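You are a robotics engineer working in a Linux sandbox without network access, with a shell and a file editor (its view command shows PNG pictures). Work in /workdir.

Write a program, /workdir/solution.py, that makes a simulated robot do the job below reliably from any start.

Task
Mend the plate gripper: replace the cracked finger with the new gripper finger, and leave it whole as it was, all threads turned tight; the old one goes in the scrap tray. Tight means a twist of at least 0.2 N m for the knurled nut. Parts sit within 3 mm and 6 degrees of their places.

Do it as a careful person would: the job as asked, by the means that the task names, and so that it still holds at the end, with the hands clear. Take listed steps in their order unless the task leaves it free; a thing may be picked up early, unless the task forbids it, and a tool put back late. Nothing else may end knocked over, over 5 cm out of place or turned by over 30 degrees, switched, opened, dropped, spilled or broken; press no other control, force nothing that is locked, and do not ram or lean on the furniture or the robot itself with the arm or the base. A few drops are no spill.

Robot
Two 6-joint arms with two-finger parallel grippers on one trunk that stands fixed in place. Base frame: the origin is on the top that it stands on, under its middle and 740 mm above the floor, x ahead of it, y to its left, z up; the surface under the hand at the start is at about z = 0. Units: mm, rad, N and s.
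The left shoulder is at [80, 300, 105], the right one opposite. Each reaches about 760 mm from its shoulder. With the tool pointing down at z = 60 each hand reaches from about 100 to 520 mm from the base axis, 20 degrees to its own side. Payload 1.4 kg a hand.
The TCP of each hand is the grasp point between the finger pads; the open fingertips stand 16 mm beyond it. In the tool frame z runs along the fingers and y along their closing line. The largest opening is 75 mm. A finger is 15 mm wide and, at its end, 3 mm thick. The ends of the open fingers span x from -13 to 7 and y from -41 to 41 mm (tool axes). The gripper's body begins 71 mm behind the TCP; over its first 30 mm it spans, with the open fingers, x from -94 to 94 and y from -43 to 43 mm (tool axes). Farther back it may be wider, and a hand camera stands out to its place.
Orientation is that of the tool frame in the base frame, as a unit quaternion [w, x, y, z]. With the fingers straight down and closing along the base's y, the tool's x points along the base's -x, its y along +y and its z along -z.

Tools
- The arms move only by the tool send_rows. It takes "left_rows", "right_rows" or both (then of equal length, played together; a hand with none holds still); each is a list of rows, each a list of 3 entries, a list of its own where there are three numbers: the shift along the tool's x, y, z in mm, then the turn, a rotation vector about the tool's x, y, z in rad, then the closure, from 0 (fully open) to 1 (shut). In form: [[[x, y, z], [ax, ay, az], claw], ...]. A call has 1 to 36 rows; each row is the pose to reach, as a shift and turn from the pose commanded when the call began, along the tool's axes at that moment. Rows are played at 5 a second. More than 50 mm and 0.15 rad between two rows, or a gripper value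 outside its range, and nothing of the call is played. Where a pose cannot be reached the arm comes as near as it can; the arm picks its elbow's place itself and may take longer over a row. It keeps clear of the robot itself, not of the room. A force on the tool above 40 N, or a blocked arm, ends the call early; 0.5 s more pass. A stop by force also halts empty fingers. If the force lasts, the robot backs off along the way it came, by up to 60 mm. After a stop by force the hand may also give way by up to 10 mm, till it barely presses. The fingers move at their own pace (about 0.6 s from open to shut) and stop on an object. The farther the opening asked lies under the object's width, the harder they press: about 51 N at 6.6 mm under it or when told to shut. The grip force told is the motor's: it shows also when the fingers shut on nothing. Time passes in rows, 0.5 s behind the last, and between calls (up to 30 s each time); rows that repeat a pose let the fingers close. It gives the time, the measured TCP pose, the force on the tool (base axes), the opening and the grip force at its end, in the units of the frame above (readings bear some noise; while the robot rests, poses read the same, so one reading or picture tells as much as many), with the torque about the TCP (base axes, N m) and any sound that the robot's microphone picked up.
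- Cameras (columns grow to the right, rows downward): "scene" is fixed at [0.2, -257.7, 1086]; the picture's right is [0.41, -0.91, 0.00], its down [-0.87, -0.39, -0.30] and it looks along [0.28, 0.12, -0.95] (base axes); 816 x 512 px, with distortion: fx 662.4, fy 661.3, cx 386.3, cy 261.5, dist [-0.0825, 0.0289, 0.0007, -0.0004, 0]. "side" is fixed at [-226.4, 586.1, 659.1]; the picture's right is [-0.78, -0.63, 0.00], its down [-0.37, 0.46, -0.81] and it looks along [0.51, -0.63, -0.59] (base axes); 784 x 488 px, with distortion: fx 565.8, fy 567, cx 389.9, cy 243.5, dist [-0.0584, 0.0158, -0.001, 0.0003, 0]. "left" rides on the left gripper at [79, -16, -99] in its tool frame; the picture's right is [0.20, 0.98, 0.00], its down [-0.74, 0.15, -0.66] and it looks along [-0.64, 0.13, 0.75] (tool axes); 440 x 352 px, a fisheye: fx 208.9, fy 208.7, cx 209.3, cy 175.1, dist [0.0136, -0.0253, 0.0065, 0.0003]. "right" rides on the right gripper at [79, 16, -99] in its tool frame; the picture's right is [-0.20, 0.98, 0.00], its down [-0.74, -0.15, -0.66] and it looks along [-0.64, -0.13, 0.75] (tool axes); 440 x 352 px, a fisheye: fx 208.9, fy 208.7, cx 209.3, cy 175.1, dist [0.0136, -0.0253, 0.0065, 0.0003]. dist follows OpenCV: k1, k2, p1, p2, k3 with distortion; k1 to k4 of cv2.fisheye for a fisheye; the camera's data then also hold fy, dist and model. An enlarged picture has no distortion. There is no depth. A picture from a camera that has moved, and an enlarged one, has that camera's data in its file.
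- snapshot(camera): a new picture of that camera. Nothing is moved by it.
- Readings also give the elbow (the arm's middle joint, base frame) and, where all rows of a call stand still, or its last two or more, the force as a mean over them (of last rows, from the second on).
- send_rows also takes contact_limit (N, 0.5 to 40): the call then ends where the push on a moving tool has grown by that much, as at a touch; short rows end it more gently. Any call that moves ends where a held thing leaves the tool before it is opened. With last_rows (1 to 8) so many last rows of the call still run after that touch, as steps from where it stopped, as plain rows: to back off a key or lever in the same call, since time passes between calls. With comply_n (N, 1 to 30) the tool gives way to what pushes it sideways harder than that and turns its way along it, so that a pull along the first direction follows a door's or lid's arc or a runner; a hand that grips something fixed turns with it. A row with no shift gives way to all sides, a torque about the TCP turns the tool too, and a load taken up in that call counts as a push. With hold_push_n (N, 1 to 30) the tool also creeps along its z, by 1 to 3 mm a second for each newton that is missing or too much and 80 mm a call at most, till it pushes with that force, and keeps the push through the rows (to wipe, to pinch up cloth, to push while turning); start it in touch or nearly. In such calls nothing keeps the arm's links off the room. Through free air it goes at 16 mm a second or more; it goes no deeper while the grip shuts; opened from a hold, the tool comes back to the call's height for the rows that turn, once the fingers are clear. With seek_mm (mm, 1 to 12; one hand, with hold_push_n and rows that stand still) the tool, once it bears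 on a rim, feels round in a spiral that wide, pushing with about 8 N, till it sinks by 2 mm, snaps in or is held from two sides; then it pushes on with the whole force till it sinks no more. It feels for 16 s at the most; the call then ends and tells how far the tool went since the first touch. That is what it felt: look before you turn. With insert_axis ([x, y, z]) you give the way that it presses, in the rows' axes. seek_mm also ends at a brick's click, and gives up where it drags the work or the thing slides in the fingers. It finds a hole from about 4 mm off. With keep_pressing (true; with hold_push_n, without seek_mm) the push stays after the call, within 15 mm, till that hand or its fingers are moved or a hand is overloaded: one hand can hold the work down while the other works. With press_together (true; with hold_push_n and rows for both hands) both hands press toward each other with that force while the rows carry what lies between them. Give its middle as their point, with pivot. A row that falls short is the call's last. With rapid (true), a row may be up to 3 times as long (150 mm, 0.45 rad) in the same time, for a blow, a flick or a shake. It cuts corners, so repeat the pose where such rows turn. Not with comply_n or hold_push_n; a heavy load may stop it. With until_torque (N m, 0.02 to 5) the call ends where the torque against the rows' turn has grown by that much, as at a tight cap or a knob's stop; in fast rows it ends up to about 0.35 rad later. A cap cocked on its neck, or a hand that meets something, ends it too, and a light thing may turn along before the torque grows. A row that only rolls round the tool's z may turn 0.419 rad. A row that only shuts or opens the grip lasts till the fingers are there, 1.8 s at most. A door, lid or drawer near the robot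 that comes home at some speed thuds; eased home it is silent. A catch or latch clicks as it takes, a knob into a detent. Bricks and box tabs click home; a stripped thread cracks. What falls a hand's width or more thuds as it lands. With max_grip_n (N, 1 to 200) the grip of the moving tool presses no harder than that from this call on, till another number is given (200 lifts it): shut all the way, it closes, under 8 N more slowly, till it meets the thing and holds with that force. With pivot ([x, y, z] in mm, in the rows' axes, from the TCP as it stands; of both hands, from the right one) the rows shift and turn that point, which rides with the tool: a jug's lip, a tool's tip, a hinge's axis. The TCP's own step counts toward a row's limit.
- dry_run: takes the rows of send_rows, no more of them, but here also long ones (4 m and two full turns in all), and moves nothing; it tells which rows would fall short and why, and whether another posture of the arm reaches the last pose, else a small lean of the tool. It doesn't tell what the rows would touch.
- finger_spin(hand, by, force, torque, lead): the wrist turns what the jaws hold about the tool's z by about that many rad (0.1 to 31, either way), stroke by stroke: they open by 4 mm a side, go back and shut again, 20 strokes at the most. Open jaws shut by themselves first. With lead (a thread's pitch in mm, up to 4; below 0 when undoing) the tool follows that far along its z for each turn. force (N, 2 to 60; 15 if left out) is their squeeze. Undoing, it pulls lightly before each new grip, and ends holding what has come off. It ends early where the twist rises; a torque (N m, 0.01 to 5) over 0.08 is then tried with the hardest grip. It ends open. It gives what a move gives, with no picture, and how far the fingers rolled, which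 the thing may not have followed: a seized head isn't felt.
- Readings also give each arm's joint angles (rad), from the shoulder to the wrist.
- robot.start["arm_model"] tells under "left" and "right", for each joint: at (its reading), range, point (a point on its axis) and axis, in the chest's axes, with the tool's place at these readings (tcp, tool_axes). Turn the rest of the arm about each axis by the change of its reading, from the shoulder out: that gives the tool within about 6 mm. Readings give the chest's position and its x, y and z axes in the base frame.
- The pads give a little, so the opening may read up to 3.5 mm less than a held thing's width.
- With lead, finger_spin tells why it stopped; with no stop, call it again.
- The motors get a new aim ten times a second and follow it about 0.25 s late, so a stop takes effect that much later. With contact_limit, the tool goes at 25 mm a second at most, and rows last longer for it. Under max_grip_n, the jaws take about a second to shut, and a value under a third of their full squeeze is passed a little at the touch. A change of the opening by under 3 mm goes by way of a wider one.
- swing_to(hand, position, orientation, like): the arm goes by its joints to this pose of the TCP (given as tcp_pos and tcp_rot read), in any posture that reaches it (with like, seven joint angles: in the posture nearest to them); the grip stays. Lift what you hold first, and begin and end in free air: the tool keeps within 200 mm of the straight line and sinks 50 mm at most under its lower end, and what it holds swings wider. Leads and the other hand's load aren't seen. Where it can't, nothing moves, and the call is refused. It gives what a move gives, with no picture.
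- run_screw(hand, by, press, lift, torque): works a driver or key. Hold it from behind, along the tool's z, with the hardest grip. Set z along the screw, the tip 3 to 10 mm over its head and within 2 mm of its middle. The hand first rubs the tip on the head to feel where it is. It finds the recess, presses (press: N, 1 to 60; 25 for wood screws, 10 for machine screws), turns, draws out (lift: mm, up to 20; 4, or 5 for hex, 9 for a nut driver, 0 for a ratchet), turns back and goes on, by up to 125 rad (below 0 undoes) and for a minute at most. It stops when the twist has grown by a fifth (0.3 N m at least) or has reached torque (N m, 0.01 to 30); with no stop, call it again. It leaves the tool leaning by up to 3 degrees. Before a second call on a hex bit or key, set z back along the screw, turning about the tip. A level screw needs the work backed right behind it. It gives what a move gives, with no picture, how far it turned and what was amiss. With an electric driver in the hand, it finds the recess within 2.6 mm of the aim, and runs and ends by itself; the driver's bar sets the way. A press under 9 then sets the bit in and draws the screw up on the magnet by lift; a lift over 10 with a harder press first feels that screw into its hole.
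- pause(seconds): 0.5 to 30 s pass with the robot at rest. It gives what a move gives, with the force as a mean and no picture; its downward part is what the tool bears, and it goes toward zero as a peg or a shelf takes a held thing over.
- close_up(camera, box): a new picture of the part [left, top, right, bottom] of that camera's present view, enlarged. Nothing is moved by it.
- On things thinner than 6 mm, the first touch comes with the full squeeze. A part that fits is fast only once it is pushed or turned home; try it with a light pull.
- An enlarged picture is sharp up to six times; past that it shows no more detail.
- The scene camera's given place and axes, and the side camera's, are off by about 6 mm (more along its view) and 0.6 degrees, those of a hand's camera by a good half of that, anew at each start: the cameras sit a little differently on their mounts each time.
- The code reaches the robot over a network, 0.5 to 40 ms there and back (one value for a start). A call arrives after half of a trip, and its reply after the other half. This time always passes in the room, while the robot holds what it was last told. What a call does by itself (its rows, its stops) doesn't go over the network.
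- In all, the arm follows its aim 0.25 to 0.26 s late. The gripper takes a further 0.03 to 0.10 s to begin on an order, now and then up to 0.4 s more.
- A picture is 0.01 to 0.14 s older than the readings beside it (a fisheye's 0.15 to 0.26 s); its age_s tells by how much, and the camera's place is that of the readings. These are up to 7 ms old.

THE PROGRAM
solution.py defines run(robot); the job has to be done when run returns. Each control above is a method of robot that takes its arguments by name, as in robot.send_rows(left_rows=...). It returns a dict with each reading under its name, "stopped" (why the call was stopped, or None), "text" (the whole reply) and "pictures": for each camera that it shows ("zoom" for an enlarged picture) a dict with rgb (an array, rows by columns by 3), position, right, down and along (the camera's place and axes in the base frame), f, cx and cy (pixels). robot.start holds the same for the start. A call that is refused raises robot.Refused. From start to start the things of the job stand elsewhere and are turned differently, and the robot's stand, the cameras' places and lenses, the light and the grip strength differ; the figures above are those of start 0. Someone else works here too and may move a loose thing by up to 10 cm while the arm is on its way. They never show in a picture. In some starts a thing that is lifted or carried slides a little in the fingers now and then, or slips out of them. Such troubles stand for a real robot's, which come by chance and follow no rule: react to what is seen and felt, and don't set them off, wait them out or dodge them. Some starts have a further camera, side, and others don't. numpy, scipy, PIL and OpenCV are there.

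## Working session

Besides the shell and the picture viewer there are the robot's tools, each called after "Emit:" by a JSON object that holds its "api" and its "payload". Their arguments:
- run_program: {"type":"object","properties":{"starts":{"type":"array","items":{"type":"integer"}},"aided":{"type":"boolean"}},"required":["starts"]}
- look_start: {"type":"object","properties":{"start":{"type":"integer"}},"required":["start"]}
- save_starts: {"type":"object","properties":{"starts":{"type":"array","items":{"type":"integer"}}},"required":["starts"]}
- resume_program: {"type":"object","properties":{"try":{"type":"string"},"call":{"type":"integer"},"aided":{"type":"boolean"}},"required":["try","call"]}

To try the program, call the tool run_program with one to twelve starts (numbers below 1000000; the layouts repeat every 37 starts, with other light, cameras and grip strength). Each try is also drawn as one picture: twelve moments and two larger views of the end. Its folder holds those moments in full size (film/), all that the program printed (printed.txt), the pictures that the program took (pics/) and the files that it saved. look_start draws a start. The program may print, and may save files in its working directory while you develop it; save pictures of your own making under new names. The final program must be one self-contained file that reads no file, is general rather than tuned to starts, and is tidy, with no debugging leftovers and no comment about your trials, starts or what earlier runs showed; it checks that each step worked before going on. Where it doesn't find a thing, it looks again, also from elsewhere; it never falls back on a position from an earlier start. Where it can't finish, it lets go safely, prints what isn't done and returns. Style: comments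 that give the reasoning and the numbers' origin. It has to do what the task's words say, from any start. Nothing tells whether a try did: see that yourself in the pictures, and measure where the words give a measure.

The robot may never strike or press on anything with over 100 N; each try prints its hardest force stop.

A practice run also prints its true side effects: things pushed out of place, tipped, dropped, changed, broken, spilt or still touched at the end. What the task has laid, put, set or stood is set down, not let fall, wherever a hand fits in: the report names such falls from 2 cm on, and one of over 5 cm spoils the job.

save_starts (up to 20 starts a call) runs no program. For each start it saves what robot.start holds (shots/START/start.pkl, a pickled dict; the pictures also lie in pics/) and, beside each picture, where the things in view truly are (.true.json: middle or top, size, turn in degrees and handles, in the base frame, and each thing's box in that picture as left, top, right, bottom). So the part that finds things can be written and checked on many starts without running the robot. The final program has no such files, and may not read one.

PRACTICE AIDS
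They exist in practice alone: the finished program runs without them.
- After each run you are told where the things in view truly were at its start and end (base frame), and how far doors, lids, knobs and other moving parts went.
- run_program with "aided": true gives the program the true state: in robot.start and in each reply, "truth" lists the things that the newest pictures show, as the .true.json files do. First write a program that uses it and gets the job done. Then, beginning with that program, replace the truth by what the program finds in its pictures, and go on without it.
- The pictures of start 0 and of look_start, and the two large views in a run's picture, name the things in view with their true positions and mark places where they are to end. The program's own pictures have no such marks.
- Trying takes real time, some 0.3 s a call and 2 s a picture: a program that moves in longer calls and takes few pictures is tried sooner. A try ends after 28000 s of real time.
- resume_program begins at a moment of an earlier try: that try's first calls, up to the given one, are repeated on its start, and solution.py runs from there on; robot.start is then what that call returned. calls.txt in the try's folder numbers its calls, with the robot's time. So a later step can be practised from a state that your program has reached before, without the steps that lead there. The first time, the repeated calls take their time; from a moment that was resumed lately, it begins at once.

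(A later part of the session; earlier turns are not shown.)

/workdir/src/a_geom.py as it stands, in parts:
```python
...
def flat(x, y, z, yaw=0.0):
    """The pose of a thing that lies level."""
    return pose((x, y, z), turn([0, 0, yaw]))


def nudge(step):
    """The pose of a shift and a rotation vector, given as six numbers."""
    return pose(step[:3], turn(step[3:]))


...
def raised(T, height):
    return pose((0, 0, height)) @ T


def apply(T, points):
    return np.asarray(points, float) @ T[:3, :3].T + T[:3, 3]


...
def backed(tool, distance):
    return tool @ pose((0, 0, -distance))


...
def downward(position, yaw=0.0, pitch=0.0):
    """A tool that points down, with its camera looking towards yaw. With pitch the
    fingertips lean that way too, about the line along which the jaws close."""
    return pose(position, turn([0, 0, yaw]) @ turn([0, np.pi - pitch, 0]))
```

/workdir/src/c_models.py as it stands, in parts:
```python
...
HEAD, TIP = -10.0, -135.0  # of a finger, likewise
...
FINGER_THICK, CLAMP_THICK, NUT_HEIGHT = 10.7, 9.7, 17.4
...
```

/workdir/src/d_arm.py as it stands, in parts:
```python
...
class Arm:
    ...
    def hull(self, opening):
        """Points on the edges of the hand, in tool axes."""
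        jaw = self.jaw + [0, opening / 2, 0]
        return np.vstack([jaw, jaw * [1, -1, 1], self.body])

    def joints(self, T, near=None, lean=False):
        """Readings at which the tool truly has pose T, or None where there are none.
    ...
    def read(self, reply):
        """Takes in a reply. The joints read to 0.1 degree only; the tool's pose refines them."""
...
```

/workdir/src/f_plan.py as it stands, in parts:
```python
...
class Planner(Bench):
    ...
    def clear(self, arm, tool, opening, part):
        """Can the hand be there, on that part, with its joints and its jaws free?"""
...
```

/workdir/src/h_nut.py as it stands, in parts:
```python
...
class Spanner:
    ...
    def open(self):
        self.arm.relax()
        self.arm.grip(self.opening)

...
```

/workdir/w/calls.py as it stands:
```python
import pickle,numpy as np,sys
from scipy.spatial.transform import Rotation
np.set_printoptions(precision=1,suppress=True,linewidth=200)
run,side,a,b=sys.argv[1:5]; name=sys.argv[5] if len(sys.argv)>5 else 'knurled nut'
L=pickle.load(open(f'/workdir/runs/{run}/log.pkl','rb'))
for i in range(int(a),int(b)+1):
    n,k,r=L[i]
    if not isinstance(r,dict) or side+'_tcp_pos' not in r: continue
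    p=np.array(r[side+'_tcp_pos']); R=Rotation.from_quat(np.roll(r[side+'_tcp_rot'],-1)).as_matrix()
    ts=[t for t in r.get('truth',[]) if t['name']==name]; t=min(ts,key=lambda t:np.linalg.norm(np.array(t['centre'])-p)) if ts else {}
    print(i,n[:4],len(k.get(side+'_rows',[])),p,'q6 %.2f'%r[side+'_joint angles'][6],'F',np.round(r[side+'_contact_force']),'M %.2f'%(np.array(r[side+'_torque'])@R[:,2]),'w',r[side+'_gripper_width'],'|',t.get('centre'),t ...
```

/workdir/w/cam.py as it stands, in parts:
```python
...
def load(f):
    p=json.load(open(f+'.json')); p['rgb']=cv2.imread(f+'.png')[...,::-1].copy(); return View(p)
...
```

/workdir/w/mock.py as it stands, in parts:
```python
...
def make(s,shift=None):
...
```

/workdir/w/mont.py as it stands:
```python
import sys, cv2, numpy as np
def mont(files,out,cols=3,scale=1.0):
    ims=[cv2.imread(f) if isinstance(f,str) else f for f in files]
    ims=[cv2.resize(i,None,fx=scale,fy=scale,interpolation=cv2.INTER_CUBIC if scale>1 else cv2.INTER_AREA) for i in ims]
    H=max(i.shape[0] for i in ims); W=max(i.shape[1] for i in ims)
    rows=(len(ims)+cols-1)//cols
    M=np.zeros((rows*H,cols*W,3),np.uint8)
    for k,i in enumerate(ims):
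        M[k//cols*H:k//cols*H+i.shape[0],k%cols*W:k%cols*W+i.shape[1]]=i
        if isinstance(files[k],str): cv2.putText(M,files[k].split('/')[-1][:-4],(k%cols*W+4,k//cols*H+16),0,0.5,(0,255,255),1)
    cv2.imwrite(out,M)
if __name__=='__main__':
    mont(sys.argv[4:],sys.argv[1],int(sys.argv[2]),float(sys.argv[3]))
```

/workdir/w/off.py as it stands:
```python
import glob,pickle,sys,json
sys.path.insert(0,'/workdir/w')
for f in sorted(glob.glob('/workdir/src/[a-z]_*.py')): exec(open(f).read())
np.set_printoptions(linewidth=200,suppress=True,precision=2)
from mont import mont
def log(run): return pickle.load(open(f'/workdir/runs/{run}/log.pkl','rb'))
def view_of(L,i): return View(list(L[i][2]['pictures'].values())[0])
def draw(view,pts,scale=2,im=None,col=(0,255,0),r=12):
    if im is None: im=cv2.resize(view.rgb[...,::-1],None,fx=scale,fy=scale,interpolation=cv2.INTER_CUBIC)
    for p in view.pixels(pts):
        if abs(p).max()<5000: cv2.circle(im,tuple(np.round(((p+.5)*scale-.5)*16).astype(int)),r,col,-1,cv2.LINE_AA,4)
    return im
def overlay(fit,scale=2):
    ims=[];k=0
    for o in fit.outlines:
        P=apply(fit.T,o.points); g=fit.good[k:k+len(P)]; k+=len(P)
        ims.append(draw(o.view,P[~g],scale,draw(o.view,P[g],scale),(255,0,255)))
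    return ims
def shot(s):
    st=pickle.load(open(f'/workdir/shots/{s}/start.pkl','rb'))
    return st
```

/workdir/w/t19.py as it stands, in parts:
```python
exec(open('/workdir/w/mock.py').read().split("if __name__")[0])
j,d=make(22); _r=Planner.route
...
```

```bash
cd /workdir && cat src/b_vision.py
```

```text
# ---------------------------------------------------------------- edge fitting

class View:
    """A picture, scaled down to a focal length of f at most, with its lens and the pose that
    the robot gives for its camera."""

    def __init__(self, picture, f=np.inf):
        self.f = min(f, picture["f"])
        scale = self.f / picture["f"]
        self.rgb = cv2.resize(picture["rgb"], None, fx=scale, fy=scale, interpolation=cv2.INTER_AREA)
        cx, cy = (np.array([picture["cx"], picture["cy"]]) + 0.5) * scale - 0.5
        self.K = np.array([[self.f, 0, cx], [0, picture.get("fy", picture["f"]) * scale, cy], [0, 0, 1]])
        self.model = picture.get("model")
        self.dist = np.array(picture.get("dist", np.zeros(5)), float)
        axes = np.array([picture["right"], picture["down"], picture["along"]]).T
        self.pose = pose(picture["position"], Rotation.from_matrix(axes).as_matrix())
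        self.slopes = {}

    def pixels(self, P):
        """Where points given in camera axes appear."""
        if self.model == "fisheye":
            r = np.hypot(P[..., 0], P[..., 1]) + 1e-9
            angle = np.arctan2(r, P[..., 2])
            bent = angle * np.polyval(np.r_[self.dist[::-1], 1], angle ** 2)
            x, y = P[..., 0] * bent / r, P[..., 1] * bent / r
        else:
            depth = np.maximum(P[..., 2], 1e-3)
            x, y = P[..., 0] / depth, P[..., 1] / depth
            k1, k2, p1, p2, k3 = self.dist
            r2 = x * x + y * y
            gain = np.polyval([k3, k2, k1, 1], r2)
            x, y = (x * gain + 2 * p1 * x * y + p2 * (r2 + 2 * x * x),
                    y * gain + 2 * p2 * x * y + p1 * (r2 + 2 * y * y))
        return np.stack([x, y], -1) * np.diag(self.K)[:2] + self.K[:2, 2]

    def rays(self, uv):
        undo = cv2.fisheye.undistortPoints if self.model == "fisheye" else cv2.undistortPoints
        xy = undo(np.asarray(uv, float).reshape(-1, 1, 2), self.K, self.dist).reshape(-1, 2)
        return unit(np.c_[xy, np.ones(len(xy))])

    def shows(self, uv, margin=3):
        h, w = self.rgb.shape[:2]
        off = np.abs(uv - [(w - 1) / 2, (h - 1) / 2])
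        ok = (off < [w / 2 - margin, h / 2 - margin]).all(-1)
        if self.model == "fisheye":  # its picture is a disc as wide as the frame
            ok &= norm(off, axis=-1) < w / 2 - 4 - margin
        return ok

    def slope(self, blur):
        """Colour gradients relative to the local brightness, so that shade matters little.
        A step of s in log colour gives a peak of about s."""
        if blur not in self.slopes:
            rgb = self.rgb.astype(np.float32)
            level = cv2.GaussianBlur(rgb, (0, 0), 2.5 * blur) + DARK_LEVEL
            soft = cv2.GaussianBlur(rgb, (0, 0), blur)
            self.slopes[blur] = [cv2.Sobel(soft, cv2.CV_32F, *way) * (2.5 * blur / 8) / level
                                 for way in ((1, 0), (0, 1))]
        return self.slopes[blur]


class Shape:
    """A rigid thing made of convex solids (corner points, colours), with points along its edges.
    A glossy one mirrors what is around it, so its edges may show as steps of any colour."""

    def __init__(self, solids, spacing=3.0, glossy=False):
        self.glossy = glossy
        self.planes, self.balls, points, ways = [], [], [], []
        self.colours = np.array([colours for _, colours in solids], float)
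        self.corners = np.vstack([corners for corners, _ in solids])
        for corners, _ in solids:
            hull = ConvexHull(corners)
            faces = hull.equations
            self.planes.append(faces[np.unique(faces.round(4) + 0.0, axis=0, return_index=True)[1]])
            self.balls.append(((corners.max(0) + corners.min(0)) / 2, norm(np.ptp(corners, axis=0)) / 2))
            for face, neighbours in enumerate(hull.neighbors):
                for k, other in enumerate(neighbours):
                    a, b = corners[np.delete(hull.simplices[face], k)]
                    if other > face and faces[face, :3] @ faces[other, :3] < 0.9999 and norm(b - a) > 0.3:
                        n = max(1, round(norm(b - a) / spacing))
                        points += [a + (b - a) * (i + 0.5) / n for i in range(n)]
                        ways += [unit(b - a)] * n
        self.points, self.ways = np.array(points), np.array(ways)
        self.middle = (self.corners.max(0) + self.corners.min(0)) / 2
        # Points well inside each solid that is more than a spot.
        self.cores = [(corners + corners.mean(0)) / 2 for corners, _ in solids if np.ptp(corners, axis=0).min() > 1]

    def room(self, points, far):
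        """How near the nearest of some points comes, up to far; a little too near at corners."""
        for planes, (centre, radius) in zip(self.planes, self.balls):
            near = points[((points - centre) ** 2).sum(1) < max(radius + far, 0) ** 2]
            if len(near):
                far = min(far, (near @ planes[:, :3].T + planes[:, 3]).max(1).min())
        return far


def cast(things, rays, up):
    """Depth and colour that rays from the camera meet among (shape, pose in camera) pairs."""
    depth = np.full(len(rays), np.inf)
    colour = np.tile(np.array(TABLE, float), (len(rays), 1))
    for shape, T in things:
        origin, ways, top = inv(T)[:3, 3], rays @ T[:3, :3], up @ T[:3, :3]
        for planes, (centre, radius), colours in zip(shape.planes, shape.balls, shape.colours):
            along = ways @ (centre - origin)
            near = np.flatnonzero(((centre - origin) @ (centre - origin) - along ** 2 < radius ** 2)
                                  & (along - radius < depth))
            if not len(near):
                continue
            facing = ways[near] @ planes[:, :3].T
            facing[np.abs(facing) < 1e-9] = 1e-9
            reach = -(planes[:, :3] @ origin + planes[:, 3]) / facing
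            entries = np.where(facing < 0, reach, -np.inf)
            entry, leave = entries.max(1), np.where(facing > 0, reach, np.inf).min(1)
            hit = (0 < entry) & (entry < np.minimum(leave, depth[near]))
            depth[near[hit]] = entry[hit]
            sideways = planes[entries[hit].argmax(1), :3] @ top < 0.6
            colour[near[hit]] = colours[sideways.astype(int)]
    return depth, colour


class Outline:
    """The edge points of a shape that a view should show, with the colour step across each."""

    def __init__(self, view, shape, T, others, up):
        self.view, self.glossy = view, shape.glossy
        P = apply(T, shape.points)
        seen = np.flatnonzero(view.shows(view.pixels(P)) & (P[:, 2] > 10))
        P, ways = P[seen], shape.ways[seen] @ T[:3, :3].T
        distance, rays = norm(P, axis=1), unit(P)
        across = np.cross(rays, ways)
        end_on = norm(across, axis=1) < 0.25
        across = unit(across)

        def sides(which, angle):
            offset = angle * across[which]
            depth, colour = cast([(shape, T)] + others,
                                 unit(np.vstack([rays[which] - offset, rays[which] + offset])), up)
            return depth.reshape(2, -1), np.log(colour + DARK_LEVEL).reshape(2, -1, 3)

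        depth, colour = sides(slice(None), 0.05 / distance[:, None])
        step = colour[1] - colour[0]
        keep = np.flatnonzero((np.abs(depth.min(0) - distance) < 1) & (norm(step, axis=1) > 0.25) & ~end_on)
        # A face under 1.5 px wide blurs into the next one and would shift the edge.
        keep = keep[np.abs(sides(keep, 1.5 / view.f)[1] - colour[:, keep]).sum((0, 2)) < 0.4]
        self.points = shape.points[seen[keep]]
        self.step, self.size = unit(step[keep]), norm(step[keep], axis=1)
        uv = view.pixels(P[keep])
        normals = unit(view.pixels(P[keep] + 0.1 * ways[keep]) - uv)[:, ::-1] * [-1, 1]
        side = ((view.pixels(P[keep] + 0.1 * across[keep]) - uv) * normals).sum(1)
        self.normals = normals * np.sign(side)[:, None]

    def strength(self, uv, blur, which=slice(None)):
        """How well the picture shows each point's step at its row of pixels uv."""
        uv, normals = uv.astype(np.float32), self.normals[which]
        gx, gy = [cv2.remap(g, uv[..., 0], uv[..., 1], cv2.INTER_LINEAR) for g in self.view.slope(blur)]
        nx, ny = normals[:, :1, None], normals[:, 1:, None]
        across, along = gx * nx + gy * ny, gy * nx - gx * ny
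        if self.glossy:
            return norm(across, axis=-1) - norm(along, axis=-1)
        step = self.step[which, None]
        return (across * step).sum(-1) - 0.5 * np.abs((along * step).sum(-1))

    def some(self, most):
        return np.linspace(0, len(self.points) - 1, min(len(self.points), most)).astype(int)

    def score(self, uv, blur, which):
        """The mean strength for each column of uv, capped so that no single edge decides."""
        return np.clip(self.strength(uv, blur, which), -0.15, 0.4).mean(0)

    def match(self, T, reach, blur):
        """Looks for each step within reach pixels across its edge; keeps places and weights."""
        uv = self.view.pixels(apply(T, self.points))
        offsets = np.arange(-reach - 1, reach + 1.01, 0.5)
        s = self.strength(uv[:, None] + offsets[None, :, None] * self.normals[:, None], blur)
        mid = s[:, 1:-1]
        peak = (mid >= s[:, :-2]) & (mid > s[:, 2:]) & (mid > 0.06)
        worth = peak * np.minimum(mid / self.size[:, None], 0.6) * np.exp(-0.5 * (offsets[1:-1] / reach) ** 2)
        best, row = worth.argmax(1) + 1, np.arange(len(s))
        a, b, c = s[row, best - 1], s[row, best], s[row, best + 1]
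        offset = offsets[best] + 0.5 * np.clip(0.5 * (a - c) / np.minimum(a - 2 * b + c, -1e-6), -1, 1)
        self.found = uv + offset[:, None] * self.normals
        self.weight = (worth.max(1) > 0) * np.clip(b / 0.25, 0, 1)

    def misfit(self, T):
        return ((self.view.pixels(apply(T, self.points)) - self.found) * self.normals).sum(1)


def tone(rgb, dull=1.0):
    """Log colour, with that share of its brightness taken out."""
    logs = np.log(np.asarray(rgb, np.float32) + DARK_LEVEL)
    return logs - dull * logs.mean(-1, keepdims=True)


def discord(view, shape, T, others, up):
    """How far the picture's hue is from a shape's own, in the worst of its solids. Light and glare make up to 1."""
    worst = 0.0
    for core in shape.cores:
        P = apply(T, core)
        uv, (depth, colour) = view.pixels(P), cast([(shape, T)], unit(P), up)
        seen = view.shows(uv) & (depth < cast(others, unit(P), up)[0])
        if seen.sum() > 3:
            columns, rows = uv[seen].round().astype(int).T
            own = tone(colour[seen])
            off = norm(tone(view.rgb[rows, columns]) - own, axis=1)
            worst = max(worst, np.median(off / (0.3 + 0.2 * norm(own, axis=1))))
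    return worst


def lattice(reach, step):
    steps = np.arange(-(reach // step), reach // step + 1) * step
    return np.stack(np.meshgrid(steps, steps), -1).reshape(-1, 2)


def slide(outline, T, angle, rolls=(0,), scales=(1,)):
    """For a camera that is turned by up to that angle: the pose whose outline fits best."""
    view = outline.view
    blur = 2.0 if angle * view.f < 45 else 3.0
    which, shifts = outline.some(300), lattice(angle * view.f, blur)
    centre = apply(T, outline.points).mean(0)
    best = -np.inf
    for roll in rolls:
        for scale in scales:
            trial = pose(centre * scale, turn(unit(centre) * roll)) @ pose(-centre) @ T
            score = outline.score(view.pixels(apply(trial, outline.points[which]))[:, None] + shifts, blur, which)
            if score.max() > best:
                best, chosen, shift = score.max(), trial, shifts[score.argmax()]
    a, b = view.rays([view.pixels(centre), view.pixels(centre) + shift])
    return pose(rotation=turn(np.cross(a, b))) @ chosen


def sweep(outline, T, level, reach, blur=3.0):
    """For a thing that lies up to reach mm aside on a level (two axes): the best score and pose."""
    which = outline.some(120)
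    shifts = lattice(reach, blur * norm(T[:3, 3]) / outline.view.f) @ level
    score = outline.score(outline.view.pixels(apply(T, outline.points[which])[:, None] + shifts), blur, which)
    return score.max(), pose(shifts[score.argmax()]) @ T


class Fit:
    """The pose of a shape in a camera, fitted to the edges in one or more of its views.

    T is the first guess and prior the pose that is expected, within spread (three shifts and
    three turns, in the axes of frame). others are the things around it and up is the vertical.
    All are in camera axes. share tells how much of the outline was found, info how firmly the
    edges fix the pose. A glossy shape's edges say nothing of its colours; hued tells whether they are right.
    """

    def __init__(self, views, shape, T, prior, spread, frame, others, up):
        self.share, self.count, self.info = 0.0, 0, np.zeros((6, 6))
        scaled = adjoint(inv(frame) @ prior) / np.array(spread)[:, None]
        firmness = scaled.T @ scaled
        for reach in (8, 8, 5, 3, 2):
            self.outlines = [o for o in (Outline(v, shape, T, others, up) for v in views) if len(o.points) > 5]
            if not self.outlines:
                break
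            for outline in self.outlines:
                outline.match(T, reach, max(0.8, reach / 4))
            scale = max(0.35, reach / 4)
            found = np.concatenate([o.weight for o in self.outlines])
            for _ in range(4):
                r = self.misfit(T)
                J = np.stack([(self.misfit(T @ nudge(1e-4 * e)) - r) / 1e-4 for e in np.eye(6)], 1)
                # Far matches count little, and neighbours on one edge share about two thirds of their error.
                weight = 0.3 * found / (1 + (r / scale) ** 2) ** 2 / scale ** 2
                self.info = J.T @ (J * weight[:, None])
                pull = J.T @ (weight * r) + firmness @ twist(inv(prior) @ T)
                T = T @ nudge(-np.linalg.solve(self.info + firmness, pull))
            self.good = (found > 0) & (np.abs(self.misfit(T)) < 1)
            self.share, self.count = self.good.mean(), self.good.sum()
        self.T = T
        self.hued = not shape.glossy or discord(views[0], shape, T, others, up) < 1

    def misfit(self, T):
        return np.concatenate([o.misfit(T) for o in self.outlines])


def best_fit(view, shape, guesses, frame, reach, spread, others, up, prior=None, most=4):
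    """Tries each guess up to reach mm aside along the x and y of frame, and fits the best few."""
    outlines = [(Outline(view, shape, T, others, up), T) for T in guesses]
    trials = [sweep(outline, T, frame[:3, :2].T, reach) for outline, T in outlines if len(outline.points) > 15]
    starts = [T for _, T in sorted(trials, key=lambda trial: -trial[0])[:most]] + [prior] * (prior is not None)
    fits = [Fit([view], shape, T, T if prior is None else prior, spread, frame, others, up) for T in starts]
    return max(fits, key=lambda fit: (fit.hued, fit.count * fit.share), default=None)
```

```bash
cd /workdir && python3 w/calls.py 038_start2 right 428 446 "gripper finger"; echo; python3 w/calls.py 038_start4 right 348 362 "gripper finger"; echo; python3 w/calls.py 038_start6 right 402 414 "gripper finger"; python3 - <<'E'
import pickle,numpy as np
np.set_printoptions(precision=2,suppress=True,linewidth=200)
L=pickle.load(open('/workdir/runs/038_start2/log.pkl','rb'))
for i in (438,439):
    n,k,r=L[i]; print(i,n,len(k['right_rows'])); print(r['text'][:900])
print(np.array([a+b for a,b,c in L[439][1]['right_rows']]))
E
```

```text
429 send 3 [ 318.4 -215.3   40.8] q6 0.41 F [0. 2. 2.] M 0.07 w 42.6 | [253.0, -190.0, 6.0] 71.0 180  
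430 send 5 [ 308.9 -213.    25.8] q6 0.41 F [ 4. -2.  6.] M -0.07 w 42.6 | [253.0, -190.0, 6.0] 71.0 180  
431 send 3 [ 309.4 -213.9   25.9] q6 0.41 F [ 2. -1.  7.] M 0.02 w 42.6 | [253.0, -190.0, 6.0] 71.0 180  
432 send 3 [ 308.9 -213.    25.8] q6 0.41 F [ 8. -1.  8.] M -0.10 w 42.6 | [253.0, -190.0, 6.0] 71.0 180  
433 send 3 [ 309.2 -213.7   25.7] q6 0.41 F [5. 0. 7.] M 0.07 w 42.6 | [253.0, -190.0, 6.0] 71.0 180  
434 send 3 [ 309.  -212.9   25.9] q6 0.41 F [ 4. -2.  9.] M -0.02 w 42.6 | [253.0, -190.0, 6.0] 71.0 180  
435 send 4 [ 309.  -213.    25.8] q6 0.41 F [ 6. -1. 10.] M -0.03 w 42.6 | [253.0, -190.0, 6.0] 71.0 180  
436 send 3 [ 304.5 -215.    26.3] q6 0.41 F [ 2. -2.  9.] M -0.06 w 23.1 | [247.0, -194.0, 7.0] 71.0 179  
437 send 3 [ 304.5 -214.7   26.1] q6 0.41 F [ 2. -2.  8.] M -0.05 w 23.8 | [247.0, -193.0, 6.0] 70.0 180  
438 send 36 [ 219.3 -198.4   52.5] q6 1.30 F [-2.  1.  3.] M 0.03 w 23.7 | [271.0, -220.0, 32.0] 69.0 21  
439 send 7 [ 210.1 -193.5   16.6] q6 1.06 F [ 1. -2.  0.] M -0.08 w 23.7 | [273.0, -209.0, 13.0] 69.0 5 row 6  force on t
440 swin 0 [ 210.  -193.3   16.6] q6 1.07 F [ 0. -0. -0.] M 0.02 w 23.7 | [273.0, -209.0, 13.0] 69.0 5  
441 send 1 [ 210.  -193.3   16.6] q6 1.07 F [ 1.  0. -1.] M -0.01 w 23.7 | [273.0, -209.0, 13.0] 69.0 5  
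442 send 3 [ 206.9 -199.7   17.7] q6 1.06 F [-1.  0.  2.] M 0.12 w 41.4 | [272.0, -209.0, 6.0] 69.0   
443 send 1 [ 206.9 -199.7   17.7] q6 1.06 F [-1. -1.  2.] M 0.06 w 41.7 | [272.0, -209.0, 6.0] 69.0   
444 send 5 [ 197.6 -193.9   46.7] q6 1.12 F [ 2. -1. -4.] M -0.06 w 41.8 | [272.0, -209.0, 6.0] 69.0   
445 paus 0 [ 197.3 -194.1   46.8] q6 1.12 F [ 2. -2. -3.] M -0.06 w 41.8 | [272.0, -209.0, 6.0] 69.0   

348 send 3 [ 287.9 -447.3   22.9] q6 0.39 F [-6.  6.  2.] M 0.09 w 42.4 | [268.0, -396.0, 6.0] 20.0 180  
349 send 3 [ 287.9 -446.9   22.8] q6 0.39 F [-1. -2.  4.] M 0.09 w 42.3 | [268.0, -396.0, 6.0] 20.0 180  
350 send 3 [ 288.  -446.9   22.7] q6 0.39 F [-1. -1.  7.] M 0.02 w 42.3 | [268.0, -396.0, 6.0] 20.0 180  
351 send 3 [ 287.9 -446.9   22.7] q6 0.39 F [ 0. -2.  7.] M 0.05 w 42.3 | [268.0, -396.0, 6.0] 20.0 180  
352 send 4 [ 288.  -446.8   22.5] q6 0.39 F [-2. -2.  8.] M -0.01 w 41.9 | [268.0, -396.0, 6.0] 20.0 180  
353 send 3 [ 285.5 -446.3   22.3] q6 0.38 F [-0. -1.  8.] M 0.04 w 23.2 | [262.0, -397.0, 6.0] 20.0 179  
354 send 3 [ 285.7 -446.    22.3] q6 0.39 F [ 2. -5.  8.] M -0.02 w 23.6 | [263.0, -396.0, 6.0] 20.0 179  
355 send 36 [ 247.3 -360.4   53.9] q6 1.22 F [1. 3. 3.] M 0.05 w 24.0 | [269.0, -421.0, 34.0] 19.0 23  
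356 send 7 [ 244.5 -352.7   16.1] q6 1.00 F [-1. -3. -1.] M -0.06 w 23.8 | [267.0, -420.0, 13.0] 19.0 5 row 7  force on t
357 swin 0 [ 244.4 -352.8   16.1] q6 1.00 F [-1. -0. -1.] M -0.01 w 23.8 | [267.0, -420.0, 13.0] 19.0 5  
358 send 1 [ 244.4 -352.8   16.1] q6 1.00 F [-1.  0.  0.] M 0.02 w 23.8 | [267.0, -420.0, 13.0] 19.0 5  
359 send 3 [ 237.9 -354.6   17. ] q6 1.00 F [-2. -0.  2.] M 0.02 w 41.7 | [266.0, -419.0, 6.0] 19.0   
360 send 1 [ 237.9 -354.6   17. ] q6 1.00 F [-2.  0.  2.] M 0.08 w 41.7 | [266.0, -419.0, 6.0] 19.0   
361 send 5 [ 234.6 -344.9   44.7] q6 1.05 F [-0. -3. -5.] M -0.02 w 42.2 | [266.0, -419.0, 6.0] 19.0   
362 paus 0 [ 234.2 -344.8   44.8] q6 1.05 F [-1. -3. -4.] M -0.08 w 42.2 | [266.0, -419.0, 6.0] 19.0   

402 send 3 [ 292.3 -455.1   18.1] q6 0.43 F [ 3. -9.  8.] M -0.08 w 42.8 | [279.0, -400.0, 6.0] 17.0 180  
403 send 3 [ 292.3 -455.1   18.1] q6 0.43 F [ 1. -6.  8.] M -0.08 w 43.1 | [279.0, -400.0, 6.0] 17.0 180  
404 send 3 [ 292.2 -455.1   18.1] q6 0.43 F [ 0. -6.  8.] M 0.09 w 43.1 | [279.0, -400.0, 6.0] 17.0 180  
405 send 4 [ 292.3 -455.1   17.9] q6 0.43 F [ 1. -8.  9.] M -0.12 w 43.1 | [279.0, -400.0, 6.0] 17.0 180  
406 send 3 [ 290.7 -453.8   17.7] q6 0.43 F [ 1. -7.  9.] M -0.06 w 23.4 | [276.0, -399.0, 6.0] 16.0 180  
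407 send 3 [ 290.8 -453.5   17.8] q6 0.43 F [ 1. -4.  8.] M -0.07 w 24.0 | [276.0, -399.0, 6.0] 16.0 180  
408 send 36 [ 264.7 -361.    55.1] q6 1.31 F [0. 2. 2.] M 0.05 w 23.9 | [284.0, -428.0, 34.0] 16.0 23  
409 send 7 [ 261.7 -357.8   17.7] q6 1.08 F [-1. -3.  1.] M -0.07 w 23.5 | [282.0, -430.0, 14.0] 16.0 6 row 6  force on t
410 swin 0 [ 261.6 -358.    17.7] q6 1.09 F [-0. -1.  1.] M 0.01 w 23.5 | [282.0, -430.0, 14.0] 16.0 6  
411 send 1 [ 261.6 -358.    17.7] q6 1.09 F [-0. -1.  0.] M 0.01 w 23.5 | [282.0, -430.0, 14.0] 16.0 6  
412 send 3 [ 254.9 -359.4   18.6] q6 1.08 F [-1.  0.  2.] M 0.08 w 41.9 | [282.0, -430.0, 6.0] 16.0   
413 send 1 [ 254.9 -359.4   18.6] q6 1.08 F [-2.  0.  2.] M 0.04 w 41.9 | [282.0, -430.0, 6.0] 16.0   
414 send 5 [ 252.4 -347.    46. ] q6 1.15 F [ 1. -3. -3.] M -0.10 w 42.0 | [282.0, -430.0, 6.0] 16.0   
438 send_rows 36
clock: 796.6
left_tcp_pos: [97.1, 522.9, 141.9]
left_tcp_rot: [-0.001, -0.653, 0.757, 0.006]
left_contact_force: [0.4, 0.7, 0.6]
left_torque: [0.02, -0.04, 0.0]
left_gripper_width: 35.9
left_grip_force: 0.1
left_joint angles: [-1.403, -0.012, 0.0, 1.77, 1.379, 1.581, 0.021]
left_elbow: [60.9, 317.2, 369.7]
right_tcp_pos: [219.3, -198.4, 52.5]
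right_tcp_rot: [0.341, 0.151, 0.921, -0.112]
right_contact_force: [-2.1, 1.1, 3.0]
right_torque: [-0.14, -0.14, -0.1]
right_gripper_width: 23.7
right_grip_force: 13.2
right_joint angles: [1.004, -0.372, 0.0, 2.473, 0.963, 2.302, 1.3]
right_elbow: [21.0, -364.9, 354.3]
right joints allow a turn about the tool's z of: [0.698, -1.047]
chest position: [-0.0, 0.1, 105.2]
chest axes: [[1.0, 0.0, 0.0], [0.0, 1.0, 0.0], [0.0, 0.0, 1.0]]
439 send_rows 7
clock: 798.3
left_tcp_pos: [97.2, 523.0, 141.9]
left_tcp_rot: [-0.001, -0.653, 0.757, 0.005]
left_contact_force: [-0.4, -0.5, -0.4]
left_torque: [-0.01, 0.01, -0.01]
left_gripper_width: 35.9
left_grip_force: 0.1
left_joint angles: [-1.403, -0.012, 0.0, 1.77, 1.379, 1.58, 0.021]
left_elbow: [60.9, 317.2, 369.7]
right_tcp_pos: [210.1, -193.5, 16.6]
right_tcp_rot: [0.167, 0.167, 0.969, -0.077]
right_contact_force: [1.1, -1.7, 0.5]
right_torque: [0.03, 0.06, 0.08]
right_gripper_width: 23.7
right_grip_force: 13.5
right_joint angles: [0.74, -0.265, 0.0, 2.48, 0.84, 1.929, 1.065]
right_elbow: [23.8, -333.1, 361.4]
right joints allow a turn about the tool's z of: [0.873, -3.142]
chest position: [-0.0, 0.1, 105.2]
chest axes: [[1.0, 0.0, 0.0], [0.0, 1.0, 0.0], [0.0, 0.0, 1.0]]
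stops so far: 1, the hardest at 40 N
stopped in row 6 (right hand): the force on the tool passed its limit at 40 N (the r
[[ 8.49  0.63  4.18 -0.    0.09  0.  ]
 [16.56  1.41  8.87 -0.01  0.18  0.  ]
 [24.1   2.34 14.05 -0.01  0.27  0.  ]
 [31.04  3.43 19.69 -0.02  0.36  0.  ]
 [26.23 14.83 23.03 -0.05  0.43  0.02]
 [26.23 14.83 23.03 -0.05  0.43  0.02]
 [26.23 14.83 23.03 -0.05  0.43  0.02]]
```

```bash
cd /workdir && cat w/mock.py && cat w/build.sh && cat w/ed.py && ls shots | head -50 | tr '\n' ' '
```

```text
# kinematic mock: planning only
exec(open('/workdir/w/off.py').read())
import time
def truths(s):
    d={}
    for c in ('scene','side','left','right'):
        try: L=json.load(open(f'/workdir/shots/{s}/pics/000_{c}.true.json'))['things']
        except FileNotFoundError: continue
        for x in L:
            if 'centre' not in x: continue
            T=flat(*x['centre'][:2],0,np.radians(x['yaw']+90)); n=x['name']
            if n=='gripper finger':
                if x['centre'][2]>30: continue
                n='new finger'; T=T@flat(61.5,0,17)
            if n=='cracked finger': n='plate gripper'; T=T@flat(61,0,0)
            d[n]=T
    return d
LOG=[]
def follow(self,path,hold=1,**o):
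    self.q=np.array(path[-1]); self.way=np.zeros(6)
def grip(self,o): self.opening=max(o,18 if o==0 else 0); self.claw=1-o/75
Arm.send=lambda *a,**k:None; Arm.follow=follow; Arm.grip=grip; Arm.relax=lambda s:None; Arm.settle=lambda *a:None
Bench.look=lambda s,a,t=None:True; Bench.calibrate_eye=lambda s,a:True; Bench.picture=lambda s,c:None
Planner.review=lambda s:None
SP=[None]; _i=Spanner.__init__
def _init(s,h,n): _i(s,h,n); SP[0]=s; LOG.append('%s:%s%.1f'%(n.name[:3],s.arm.side[0],s.high-s.low))
Spanner.__init__=_init
def _t(s,t,m): s.swing(s.low); s.nut.unscrewed=0; s.nut.T=s.seat; return t+.01
Spanner.tighten=_t
def undo(s):
    s.approach(s.high,s.low); s.nut.unscrewed=6.2; s.arm.opening=25.8; s.swing(s.high,9); g=downward((0,0,NUT_GRIP),s.low); s.nut.T=s.arm.tool()@inv(g); s.handler.take(s.arm,s.nut,g)
Spanner.undo=undo
_p=Planner.plan
def plan(s,part,*a):
    r=_p(s,part,*a); g=r[1]; LOG.append('%s>%s%s%s%s'%(part.name[:3],r[0].side[0],'' if r[3] else '(relay)','' if tilt(g)<.05 else 'p%.1f'%tilt(g),'s' if 'fin' in part.name and g[2,3]>12 else '')); return r
Planner.plan=plan
def make(s,shift=None):
    class R: start=shot(s)
    j=Job(R()); d=truths(s)
    def setter(*ts):
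        def f():
            for t in ts: t.T=d.get(t.name)
            return True
        return f
    j.find_unit=setter(j.unit); j.find_leaflet=setter(j.leaflet); j.find_tray=setter(j.tray); j.find_spare=setter(j.rest,j.new)
    return j,d
if __name__=='__main__':
  for s in map(int,sys.argv[1:]):
    LOG.clear(); j,d=make(s); t=time.time(); e='ok'
    try: j.work(); j.stand_down()
    except Trouble as x: e='TROUBLE '+str(x)
    except Exception as x: e='EXC '+repr(x)
    print(s,e,'%.0fs'%(time.time()-t),[round(a.bearing(a.tool()[:3,3]),1).item() for a in j.arms],' '.join(LOG),'' if len(d)>=7 else sorted(d),flush=True)
#!/bin/bash
# usage: w/build.sh extra.py...  -> solution.py = src/*.py + extras
cd /workdir; cat src/[a-z]_*.py "$@" > solution.py; python3 -c "import ast;ast.parse(open('solution.py').read())"
def sub(p,a,b):
    p='/workdir/src/'+[f for f in __import__('os').listdir('/workdir/src') if f.startswith(p)][0] if '/' not in p else p
    s=open(p).read(); assert s.count(a)==1,(p,a,s.count(a)); open(p,'w').write(s.replace(a,b))
def between(p,a,b,new):
    """replaces from a up to (not including) b"""
    p='/workdir/src/'+[f for f in __import__('os').listdir('/workdir/src') if f.startswith(p)][0] if '/' not in p else p
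    s=open(p).read(); assert s.count(a)==1,(p,a,s.count(a)); i=s.index(a); k=s.index(b,i+1) if b else len(s)
    open(p,'w').write(s[:i]+new+s[k:])
0 1 10 11 12 13 14 15 16 17 18 19 2 20 21 22 23 24 25 26 27 28 29 3 30 31 32 33 34 35 36 4 5 6 8 9 
```

```bash
cd /workdir && cat w/off.py && cat > w/t40.py <<'E'
src=open('/workdir/w/mock.py').read().split("if __name__")[0]; exec(src)
j,d=make(0); j.things=[j.fixtures]
part=j.new; arm=j.arms[0]
print(arm.low,arm.high)
def run(p0,p1,past=1.8):
    hold, length = nudge([HEAD, 0, FINGER_THICK / 2, np.pi, 0, 0]), HEAD - TIP
    def swing(T):
        return [backed(T @ hold @ downward((length * (np.cos(max(a, past)) - np.cos(past)), 0,
             length * np.sin(a) + np.interp(a, [0, 0.1, past - 0.2, past, np.pi-.3,np.pi], [0, 12, 12, -3, -3,3])),
            0, np.interp(a, [0, past, 2.2, np.pi], [p0, past+p0, past+p0, p1])), 12) for a in np.linspace(0, np.pi, 11)]
    print('p0',p0,'p1',p1)
    for r in range(200,441,20):
        row=''
        for yaw in np.radians(np.arange(-180,180,10)):
            # head at distance r; yaw of the finger's x axis relative to the bearing
            T=flat(*arm.base,0)@flat(r,0,0,yaw)@nudge([-HEAD,0,FINGER_THICK,np.pi,0,0])
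            ok=[j.clear(arm,raised(t,5),42,part) for t in swing(T)] if j.clear(arm,raised(swing(T)[0],5),42,part) else [False]
            row+='#' if all(ok) else '.' if sum(ok)<9 else str(ok.index(False)%10)
        print(r,row,flush=True)
import sys
run(*map(float,sys.argv[1:]))
E
w/build.sh; (python3 w/t40.py -0.5 0.3 > /tmp/a.txt &  python3 w/t40.py -0.75 0.3 > /tmp/b.txt; wait); cat /tmp/a.txt /tmp/b.txt
```

```text
import glob,pickle,sys,json
sys.path.insert(0,'/workdir/w')
for f in sorted(glob.glob('/workdir/src/[a-z]_*.py')): exec(open(f).read())
np.set_printoptions(linewidth=200,suppress=True,precision=2)
from mont import mont
def log(run): return pickle.load(open(f'/workdir/runs/{run}/log.pkl','rb'))
def view_of(L,i): return View(list(L[i][2]['pictures'].values())[0])
def draw(view,pts,scale=2,im=None,col=(0,255,0),r=12):
    if im is None: im=cv2.resize(view.rgb[...,::-1],None,fx=scale,fy=scale,interpolation=cv2.INTER_CUBIC)
    for p in view.pixels(pts):
        if abs(p).max()<5000: cv2.circle(im,tuple(np.round(((p+.5)*scale-.5)*16).astype(int)),r,col,-1,cv2.LINE_AA,4)
    return im
def overlay(fit,scale=2):
    ims=[];k=0
    for o in fit.outlines:
        P=apply(fit.T,o.points); g=fit.good[k:k+len(P)]; k+=len(P)
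        ims.append(draw(o.view,P[~g],scale,draw(o.view,P[g],scale),(255,0,255)))
    return ims
def shot(s):
    st=pickle.load(open(f'/workdir/shots/{s}/start.pkl','rb'))
    return st
[-2.55 -1.5   0.55 -1.5   0.07 -2.02] [2.98 2.02 3.02 1.5  3.07 2.02]
p0 -0.5 p1 0.3
200 ....................................
220 ..............7.......7.............
240 ..............7.......7.............
260 .............7##.....##7............
280 .............7##.....##7............
300 ............7##.......##7...........
320 ............7#.........#7...........
340 ............7...........7...........
360 ....................................
380 ....................................
400 ....................................
420 ....................................
440 ....................................
[-2.55 -1.5   0.55 -1.5   0.07 -2.02] [2.98 2.02 3.02 1.5  3.07 2.02]
p0 -0.75 p1 0.3
200 .............7.........7............
220 .............7#.......#7............
240 ............7#.........#7...........
260 ............7...........7...........
280 ............#...........7...........
300 ...........7.............7..........
320 ...........7.............7..........
340 ...........7.............7..........
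360 ....................................
380 ....................................
400 ....................................
420 ....................................
440 ....................................
```

```bash
cd /workdir && cat > w/t41.py <<'E'
src=open('/workdir/w/mock.py').read().split("if __name__")[0]; exec(src)
j,d=make(0); j.things=[j.fixtures]
part=j.new; arm=j.arms[0]
p0,p1,past=-0.5,0.3,1.8
hold, length = nudge([HEAD, 0, FINGER_THICK / 2, np.pi, 0, 0]), HEAD - TIP
def swing(T):
        return [backed(T @ hold @ downward((length * (np.cos(max(a, past)) - np.cos(past)), 0,
             length * np.sin(a) + np.interp(a, [0, 0.1, past - 0.2, past, np.pi-.3,np.pi], [0, 12, 12, -3, -3,3])),
            0, np.interp(a, [0, past, 2.2, np.pi], [p0, past+p0, past+p0, p1])), 12) for a in np.linspace(0, np.pi, 11)]
print(arm.low,arm.high)
for r,yaw in ((300,90),(300,60),(300,0),(380,0)):
    T=flat(*arm.base,0)@flat(r,0,0,np.radians(yaw))@nudge([-HEAD,0,FINGER_THICK,np.pi,0,0]); q=None; print(r,yaw)
    for t in swing(T):
        t=raised(t,5); q1=arm.joints(t,q); 
        print(t[:3,3].round(),t[:3,2],j.clear(arm,t,42,part),q1, arm.joints(t,q,True) if q1 is None else '', apply(t,arm.hull(42))[:,2].min().round()); q=q1 if q1 is not None else q
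E
python3 w/t41.py
```

```text
[-2.55 -1.5   0.55 -1.5   0.07 -2.02] [2.98 2.02 3.02 1.5  3.07 2.02]
300 90
[ 360. -294.   21.] [ 0.   -0.48 -0.88] True [ 0.39  0.4   1.95  1.    2.03 -1.13]  7.0
[ 360. -298.   73.] [ 0.   -0.18 -0.98] True [ 0.25  0.19  1.88  1.13  1.75 -1.32]  58.0
[ 360. -302.  108.] [ 0.    0.13 -0.99] True [ 0.07  0.11  1.76  1.26  1.44 -1.5 ]  93.0
[ 360. -305.  134.] [ 0.    0.43 -0.9 ] True [-0.12  0.13  1.64  1.43  1.13 -1.7 ]  119.0
[ 360. -308.  150.] [ 0.    0.69 -0.73] False None [-0.28  0.12  1.64  1.5   0.88 -1.93] 135.0
[ 360. -311.  153.] [ 0.    0.88 -0.48] False None None 107.0
[ 360. -322.  129.] [ 0.    0.96 -0.27] False None None 58.0
[ 360. -357.  112.] [ 0.    0.96 -0.27] False None None 40.0
[ 360. -383.   88.] [ 0.    0.82 -0.57] False None [-0.41  0.32  1.62  1.47  1.09 -2.02] 54.0
[ 360. -398.   56.] [ 0.    0.59 -0.81] False None [-0.42  0.35  1.7   1.35  1.15 -2.02] 40.0
[ 360. -400.   25.] [ 0.    0.3  -0.96] False [-0.34  0.27  1.9   1.07  1.29 -1.93]  9.0
300 60
[ 363. -295.   21.] [-0.24 -0.42 -0.88] True [ 0.29  0.63  1.61  1.28  1.91 -0.69]  7.0
[ 361. -298.   73.] [-0.09 -0.16 -0.98] True [ 0.19  0.34  1.69  1.24  1.71 -0.85]  58.0
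[ 359. -301.  108.] [ 0.06  0.11 -0.99] True [ 0.06  0.13  1.74  1.2   1.46 -0.99]  93.0
[ 358. -304.  134.] [ 0.21  0.37 -0.9 ] True [-0.11 -0.01  1.79  1.17  1.17 -1.12]  119.0
[ 356. -307.  150.] [ 0.34  0.59 -0.73] True [-0.3  -0.08  1.87  1.14  0.84 -1.27]  135.0
[ 355. -309.  153.] [ 0.44  0.76 -0.48] True [-0.47 -0.07  1.97  1.14  0.5  -1.45]  107.0
[ 349. -319.  129.] [ 0.48  0.83 -0.27] True [-0.6   0.08  2.05  1.28  0.28 -1.85]  58.0
[ 332. -349.  112.] [ 0.48  0.83 -0.27] False None [-0.7   0.12  2.04  1.37  0.41 -2.02] 40.0
[ 319. -372.   88.] [ 0.41  0.71 -0.57] True [-0.69  0.08  2.04  1.26  0.62 -1.86]  54.0
[ 311. -385.   56.] [ 0.3   0.51 -0.81] True [-0.56  0.01  2.12  1.04  0.94 -1.62]  40.0
[ 310. -387.   25.] [ 0.15  0.26 -0.96] True [-0.36  0.03  2.18  0.88  1.27 -1.4 ]  9.0
300 0
[ 366. -300.   21.] [-0.48 -0.   -0.88] False None [0.   0.8  1.3  1.5  1.57 0.  ] 7.0
[ 362. -300.   73.] [-0.18 -0.   -0.98] True [-0.    0.47  1.49  1.36  1.57 -0.  ]  58.0
[ 359. -300.  108.] [ 0.13 -0.   -0.99] True [-0.    0.15  1.72  1.15  1.57 -0.  ]  93.0
[ 355. -300.  134.] [ 0.43 -0.   -0.9 ] True [-0.   -0.15  1.95  0.91  1.57 -0.  ]  119.0
[ 352. -300.  150.] [ 0.69 -0.   -0.73] True [-0.   -0.44  2.21  0.62  1.57 -0.  ]  135.0
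[ 350. -300.  153.] [ 0.88 -0.   -0.48] True [-0.   -0.71  2.51  0.27  1.57 -0.  ]  107.0
[ 338. -300.  129.] [ 0.96 -0.   -0.27] True [-0.   -0.93  2.85 -0.07  1.57 -0.  ]  58.0
[ 303. -300.  112.] [ 0.96 -0.   -0.27] False [-0.   -1.22  2.94  0.12  1.57 -0.  ]  40.0
[ 277. -300.   88.] [ 0.82 -0.   -0.57] False [-0.   -1.03  2.76  0.44  1.57 -0.  ]  54.0
[ 263. -300.   56.] [ 0.59 -0.   -0.81] False [-0.   -0.73  2.64  0.59  1.57 -0.  ]  40.0
[ 260. -300.   25.] [ 0.3  -0.   -0.96] False [-0.   -0.33  2.49  0.68  1.57 -0.  ]  9.0
380 0
[ 446. -300.   21.] [-0.48 -0.   -0.88] False None [-0.    0.94  0.94  1.5   1.57 -0.  ] 7.0
[ 442. -300.   73.] [-0.18 -0.   -0.98] False None [-0.    0.77  1.    1.5   1.57 -0.  ] 58.0
[ 439. -300.  108.] [ 0.13 -0.   -0.99] True [-0.    0.47  1.3   1.25  1.57 -0.  ]  93.0
[ 435. -300.  134.] [ 0.43 -0.   -0.9 ] True [-0.    0.15  1.64  0.91  1.57 -0.  ]  119.0
[ 432. -300.  150.] [ 0.69 -0.   -0.73] True [-0.   -0.13  1.98  0.53  1.57 -0.  ]  135.0
[ 430. -300.  153.] [ 0.88 -0.   -0.48] True [-0.   -0.34  2.34  0.07  1.57 -0.  ]  107.0
[ 418. -300.  129.] [ 0.96 -0.   -0.27] True [-0.   -0.42  2.68 -0.42  1.57  0.  ]  58.0
[ 383. -300.  112.] [ 0.96 -0.   -0.27] True [-0.   -0.58  2.83 -0.41  1.57 -0.  ]  40.0
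[ 357. -300.   88.] [ 0.82 -0.   -0.57] True [-0.   -0.55  2.64  0.08  1.57 -0.  ]  54.0
[ 343. -300.   56.] [ 0.59 -0.   -0.81] True [-0.   -0.32  2.46  0.37  1.57 -0.  ]  40.0
[ 340. -300.   25.] [ 0.3  -0.   -0.96] True [-0.    0.    2.22  0.62  1.57 -0.  ]  9.0
```

```bash
cd /workdir && grep -v "stops so far" runs/038_start2/trace.txt | awk '/t=804.4/{f=1} f{print}' | head -70 | cut -c1-150
```

```text
> put_on new finger t=804.4
  plan new finger  0.00: ('right', 'final', array([322., -15.,  37.]), 1, 'grip', array([-88. ,  -1.5,  16.2,   3. ,  -0. ,   0.8]))
> pick right new finger  t=804.4
   fit138 [452] locate  0.90/270 d [ 2.5  0.5 -2.7] [ 3.7  1.  -0.7]
   fit139 [452] measure new finger 0.93/233 d [-7.1  1.2 -0.1] [-0.2  0.7  0.6]
   fit140 [456] locate  0.92/214 d [-0.4  0.1  1.4] [6.3 0.7 0.4]
   fit141 [456] measure new finger 0.91/226 d [-0.6  0.6  0.7] [-0.2  0.3  0. ]
   fit142 [465] locate  0.86/255 d [ 1.3  3.3 -1.1] [ 4.  -0.3 -0.2]
   fit143 [465] measure new finger 0.86/184 d [-0.3  1.6  1.3] [-3.  -1.   2.3]
!! Lost ['new finger'] in put_on send t 829.0
> review  t=829.0
   fit144 [470] confirm leaflet 1.00/101 d [ 0. -0. -0.] [0. 0. 0.]
   fit145 [471] confirm scrap tray 0.77/275 d [-0.  -0.  -0.1] [-0.  0. -0.]
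   fit146 [472] confirm spares rest 0.84/129 d [ 0.1  0.  -0.2] [0.  0.2 0. ]
   fit147 [473] confirm knurled nut 0.67/67 d [-0.2 -0.  -0. ] [-0.1  0.  -0.4]
   fit148 [474] confirm clamp 0.94/164 d [-0.2  0.3  0.9] [ 0.4 -0.  -0.1]
   fit149 [475] confirm cracked finger 0.96/244 d [-0. -0. -0.] [-0.2 -0.  -0. ]
   fit150 [477] hunt new finger 0.56/121 d [0. 0. 0.] [0. 0. 0.]
   fit151 [478] confirm new finger 0.58/138 d [0. 0. 0.] [0. 0. 0.]
   fit152 [479] confirm new finger 0.55/119 d [0. 0. 0.] [0. 0. 0.]
   fit153 [480] hunt new finger 0.99/215 d [0. 0. 0.] [0. 0. 0.]
   fit154 [481] confirm new finger 0.94/237 d [0. 0. 0.] [0. 0. 0.]
   fit155 [482] confirm new finger 0.93/234 d [0. 0. 0.] [0. 0. 0.]
  find_part new finger : (True, (array([ 313., -266.,   11.]), array([ -9., -24., 129.])), ([307.0, -261.0, 6.0], 40.0, 0))
> put_on new finger t=835.5
  plan new finger  0.00: ('right', 'final', array([322., -15.,  37.]), 1, 'grip', array([-57.5,  -3. ,   8.2,   0.1,  -2.9,  -0.5]))
> pick right new finger  t=835.5
   fit156 [488] locate  0.80/160 d [ 9.2 -0.2 -0.4] [-0.2  1.   4.3]
   fit157 [488] measure new finger 0.67/168 d [-4.  -1.5 -1. ] [-0.1 -0.5  0.3]
   fit158 [488] measure new finger 0.86/213 d [-2.3  1.8 -3.7] [15.5 -0.1  0.4]
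   fit159 [492] locate  0.66/148 d [ 0.9  0.4 -1.7] [-1.2 -0.3  0.2]
   fit160 [492] measure new finger 0.84/210 d [1.5 1.8 0.6] [ 1.8  0.9 -0.5]
!! Lost ['new finger'] in pick grasp t 890.8
> review  t=890.8
   fit161 [498] confirm leaflet 1.00/101 d [-0.  0.  0.] [-0. -0. -0.]
   fit162 [499] confirm scrap tray 0.77/277 d [-0. -0. -0.] [-0.  0. -0.]
   fit163 [500] confirm spares rest 0.84/129 d [-0.1  0.  -0.3] [0.  0.1 0. ]
   fit164 [501] confirm knurled nut 0.68/68 d [-0. -0. -0.] [-0.1  0.  -0.4]
   fit165 [502] confirm clamp 0.93/162 d [-0.2  0.3  0.9] [ 0.2 -0.   0. ]
   fit166 [503] confirm cracked finger 0.98/317 d [ 0.2  0.5 -0.7] [ 0.9 -0.   0. ]
   fit167 [505] hunt new finger 0.99/214 d [0. 0. 0.] [0. 0. 0.]
   fit168 [506] confirm new finger 0.94/237 d [0. 0. 0.] [0. 0. 0.]
   fit169 [507] confirm new finger 0.92/233 d [0. 0. 0.] [0. 0. 0.]
  find_part new finger : (True, (array([ 313., -266.,   11.]), array([ -9., -24., 129.])), ([307.0, -261.0, 6.0], 40.0, 0))
> put_on new finger t=902.9
  plan new finger  0.00: ('right', 'final', array([322., -15.,  37.]), 1, 'grip', array([-70. ,  -3. ,   8.2,   0.1,  -2.9,  -0.5]))
> pick right new finger  t=902.9
   fit170 [513] locate  0.75/172 d [ 3.4 -2.9  1.3] [0.8 1.6 3.9]
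   fit171 [513] measure new finger 0.73/183 d [-4.1 -0.7 -1.2] [-0.3 -0.3  0.4]
   fit172 [513] measure new finger 0.88/218 d [-1.6  2.3 -4.7] [12.3 -0.   0.4]
   fit173 [517] locate  0.64/150 d [-0.2  1.3 -1.3] [-0.5 -0.   0.4]
   fit174 [517] measure new finger 0.76/189 d [0.8 1.4 1.4] [ 1.8  1.  -0.6]
   fit175 [517] measure new finger 0.87/217 d [0.8 2.6 1.6] [ 7.7  0.7 -0.6]
!! Lost ['new finger'] in pick grasp t 942.6
> review  t=942.6
   fit176 [523] confirm leaflet 1.00/101 d [ 0. -0. -0.] [0. 0. 0.]
   fit177 [524] confirm scrap tray 0.77/277 d [0.2 0.4 1. ] [ 0.1 -0.2  0.1]
   fit178 [525] confirm spares rest 0.84/129 d [-0.1  0.  -0.3] [0.  0.1 0. ]
   fit179 [526] confirm knurled nut 0.65/65 d [-0.1  0.   0. ] [-0.   0.  -0.2]
   fit180 [527] confirm clamp 0.94/165 d [-0.2  0.3  0.9] [ 0.2 -0.   0. ]
   fit181 [528] confirm cracked finger 0.95/241 d [-0.4 -0.7  1.3] [-0.9  0.2  0.1]
   fit182 [530] hunt new finger 0.99/215 d [0. 0. 0.] [0. 0. 0.]
   fit183 [531] confirm new finger 0.94/237 d [0. 0. 0.] [0. 0. 0.]
   fit184 [532] confirm new finger 0.92/233 d [0. 0. 0.] [0. 0. 0.]
  find_part new finger : (True, (array([ 313., -266.,   11.]), array([ -9., -24., 129.])), ([307.0, -261.0, 6.0], 40.0, 0))
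> put_on new finger t=954.8
> shift new finger t=954.8
   fit185 [536] measure new finger 0.59/145 d [ 1.8 -3.3 -0.5] [ 1.2  0.1 -1. ]
   fit186 [536] measure new finger 0.94/238 d [-0.4  2.7 -5.6] [18.6  2.1  0. ]
   fit187 [539] measure new finger 0.88/219 d [0.4 2.6 1. ] [1.7 0.1 0.5]
```

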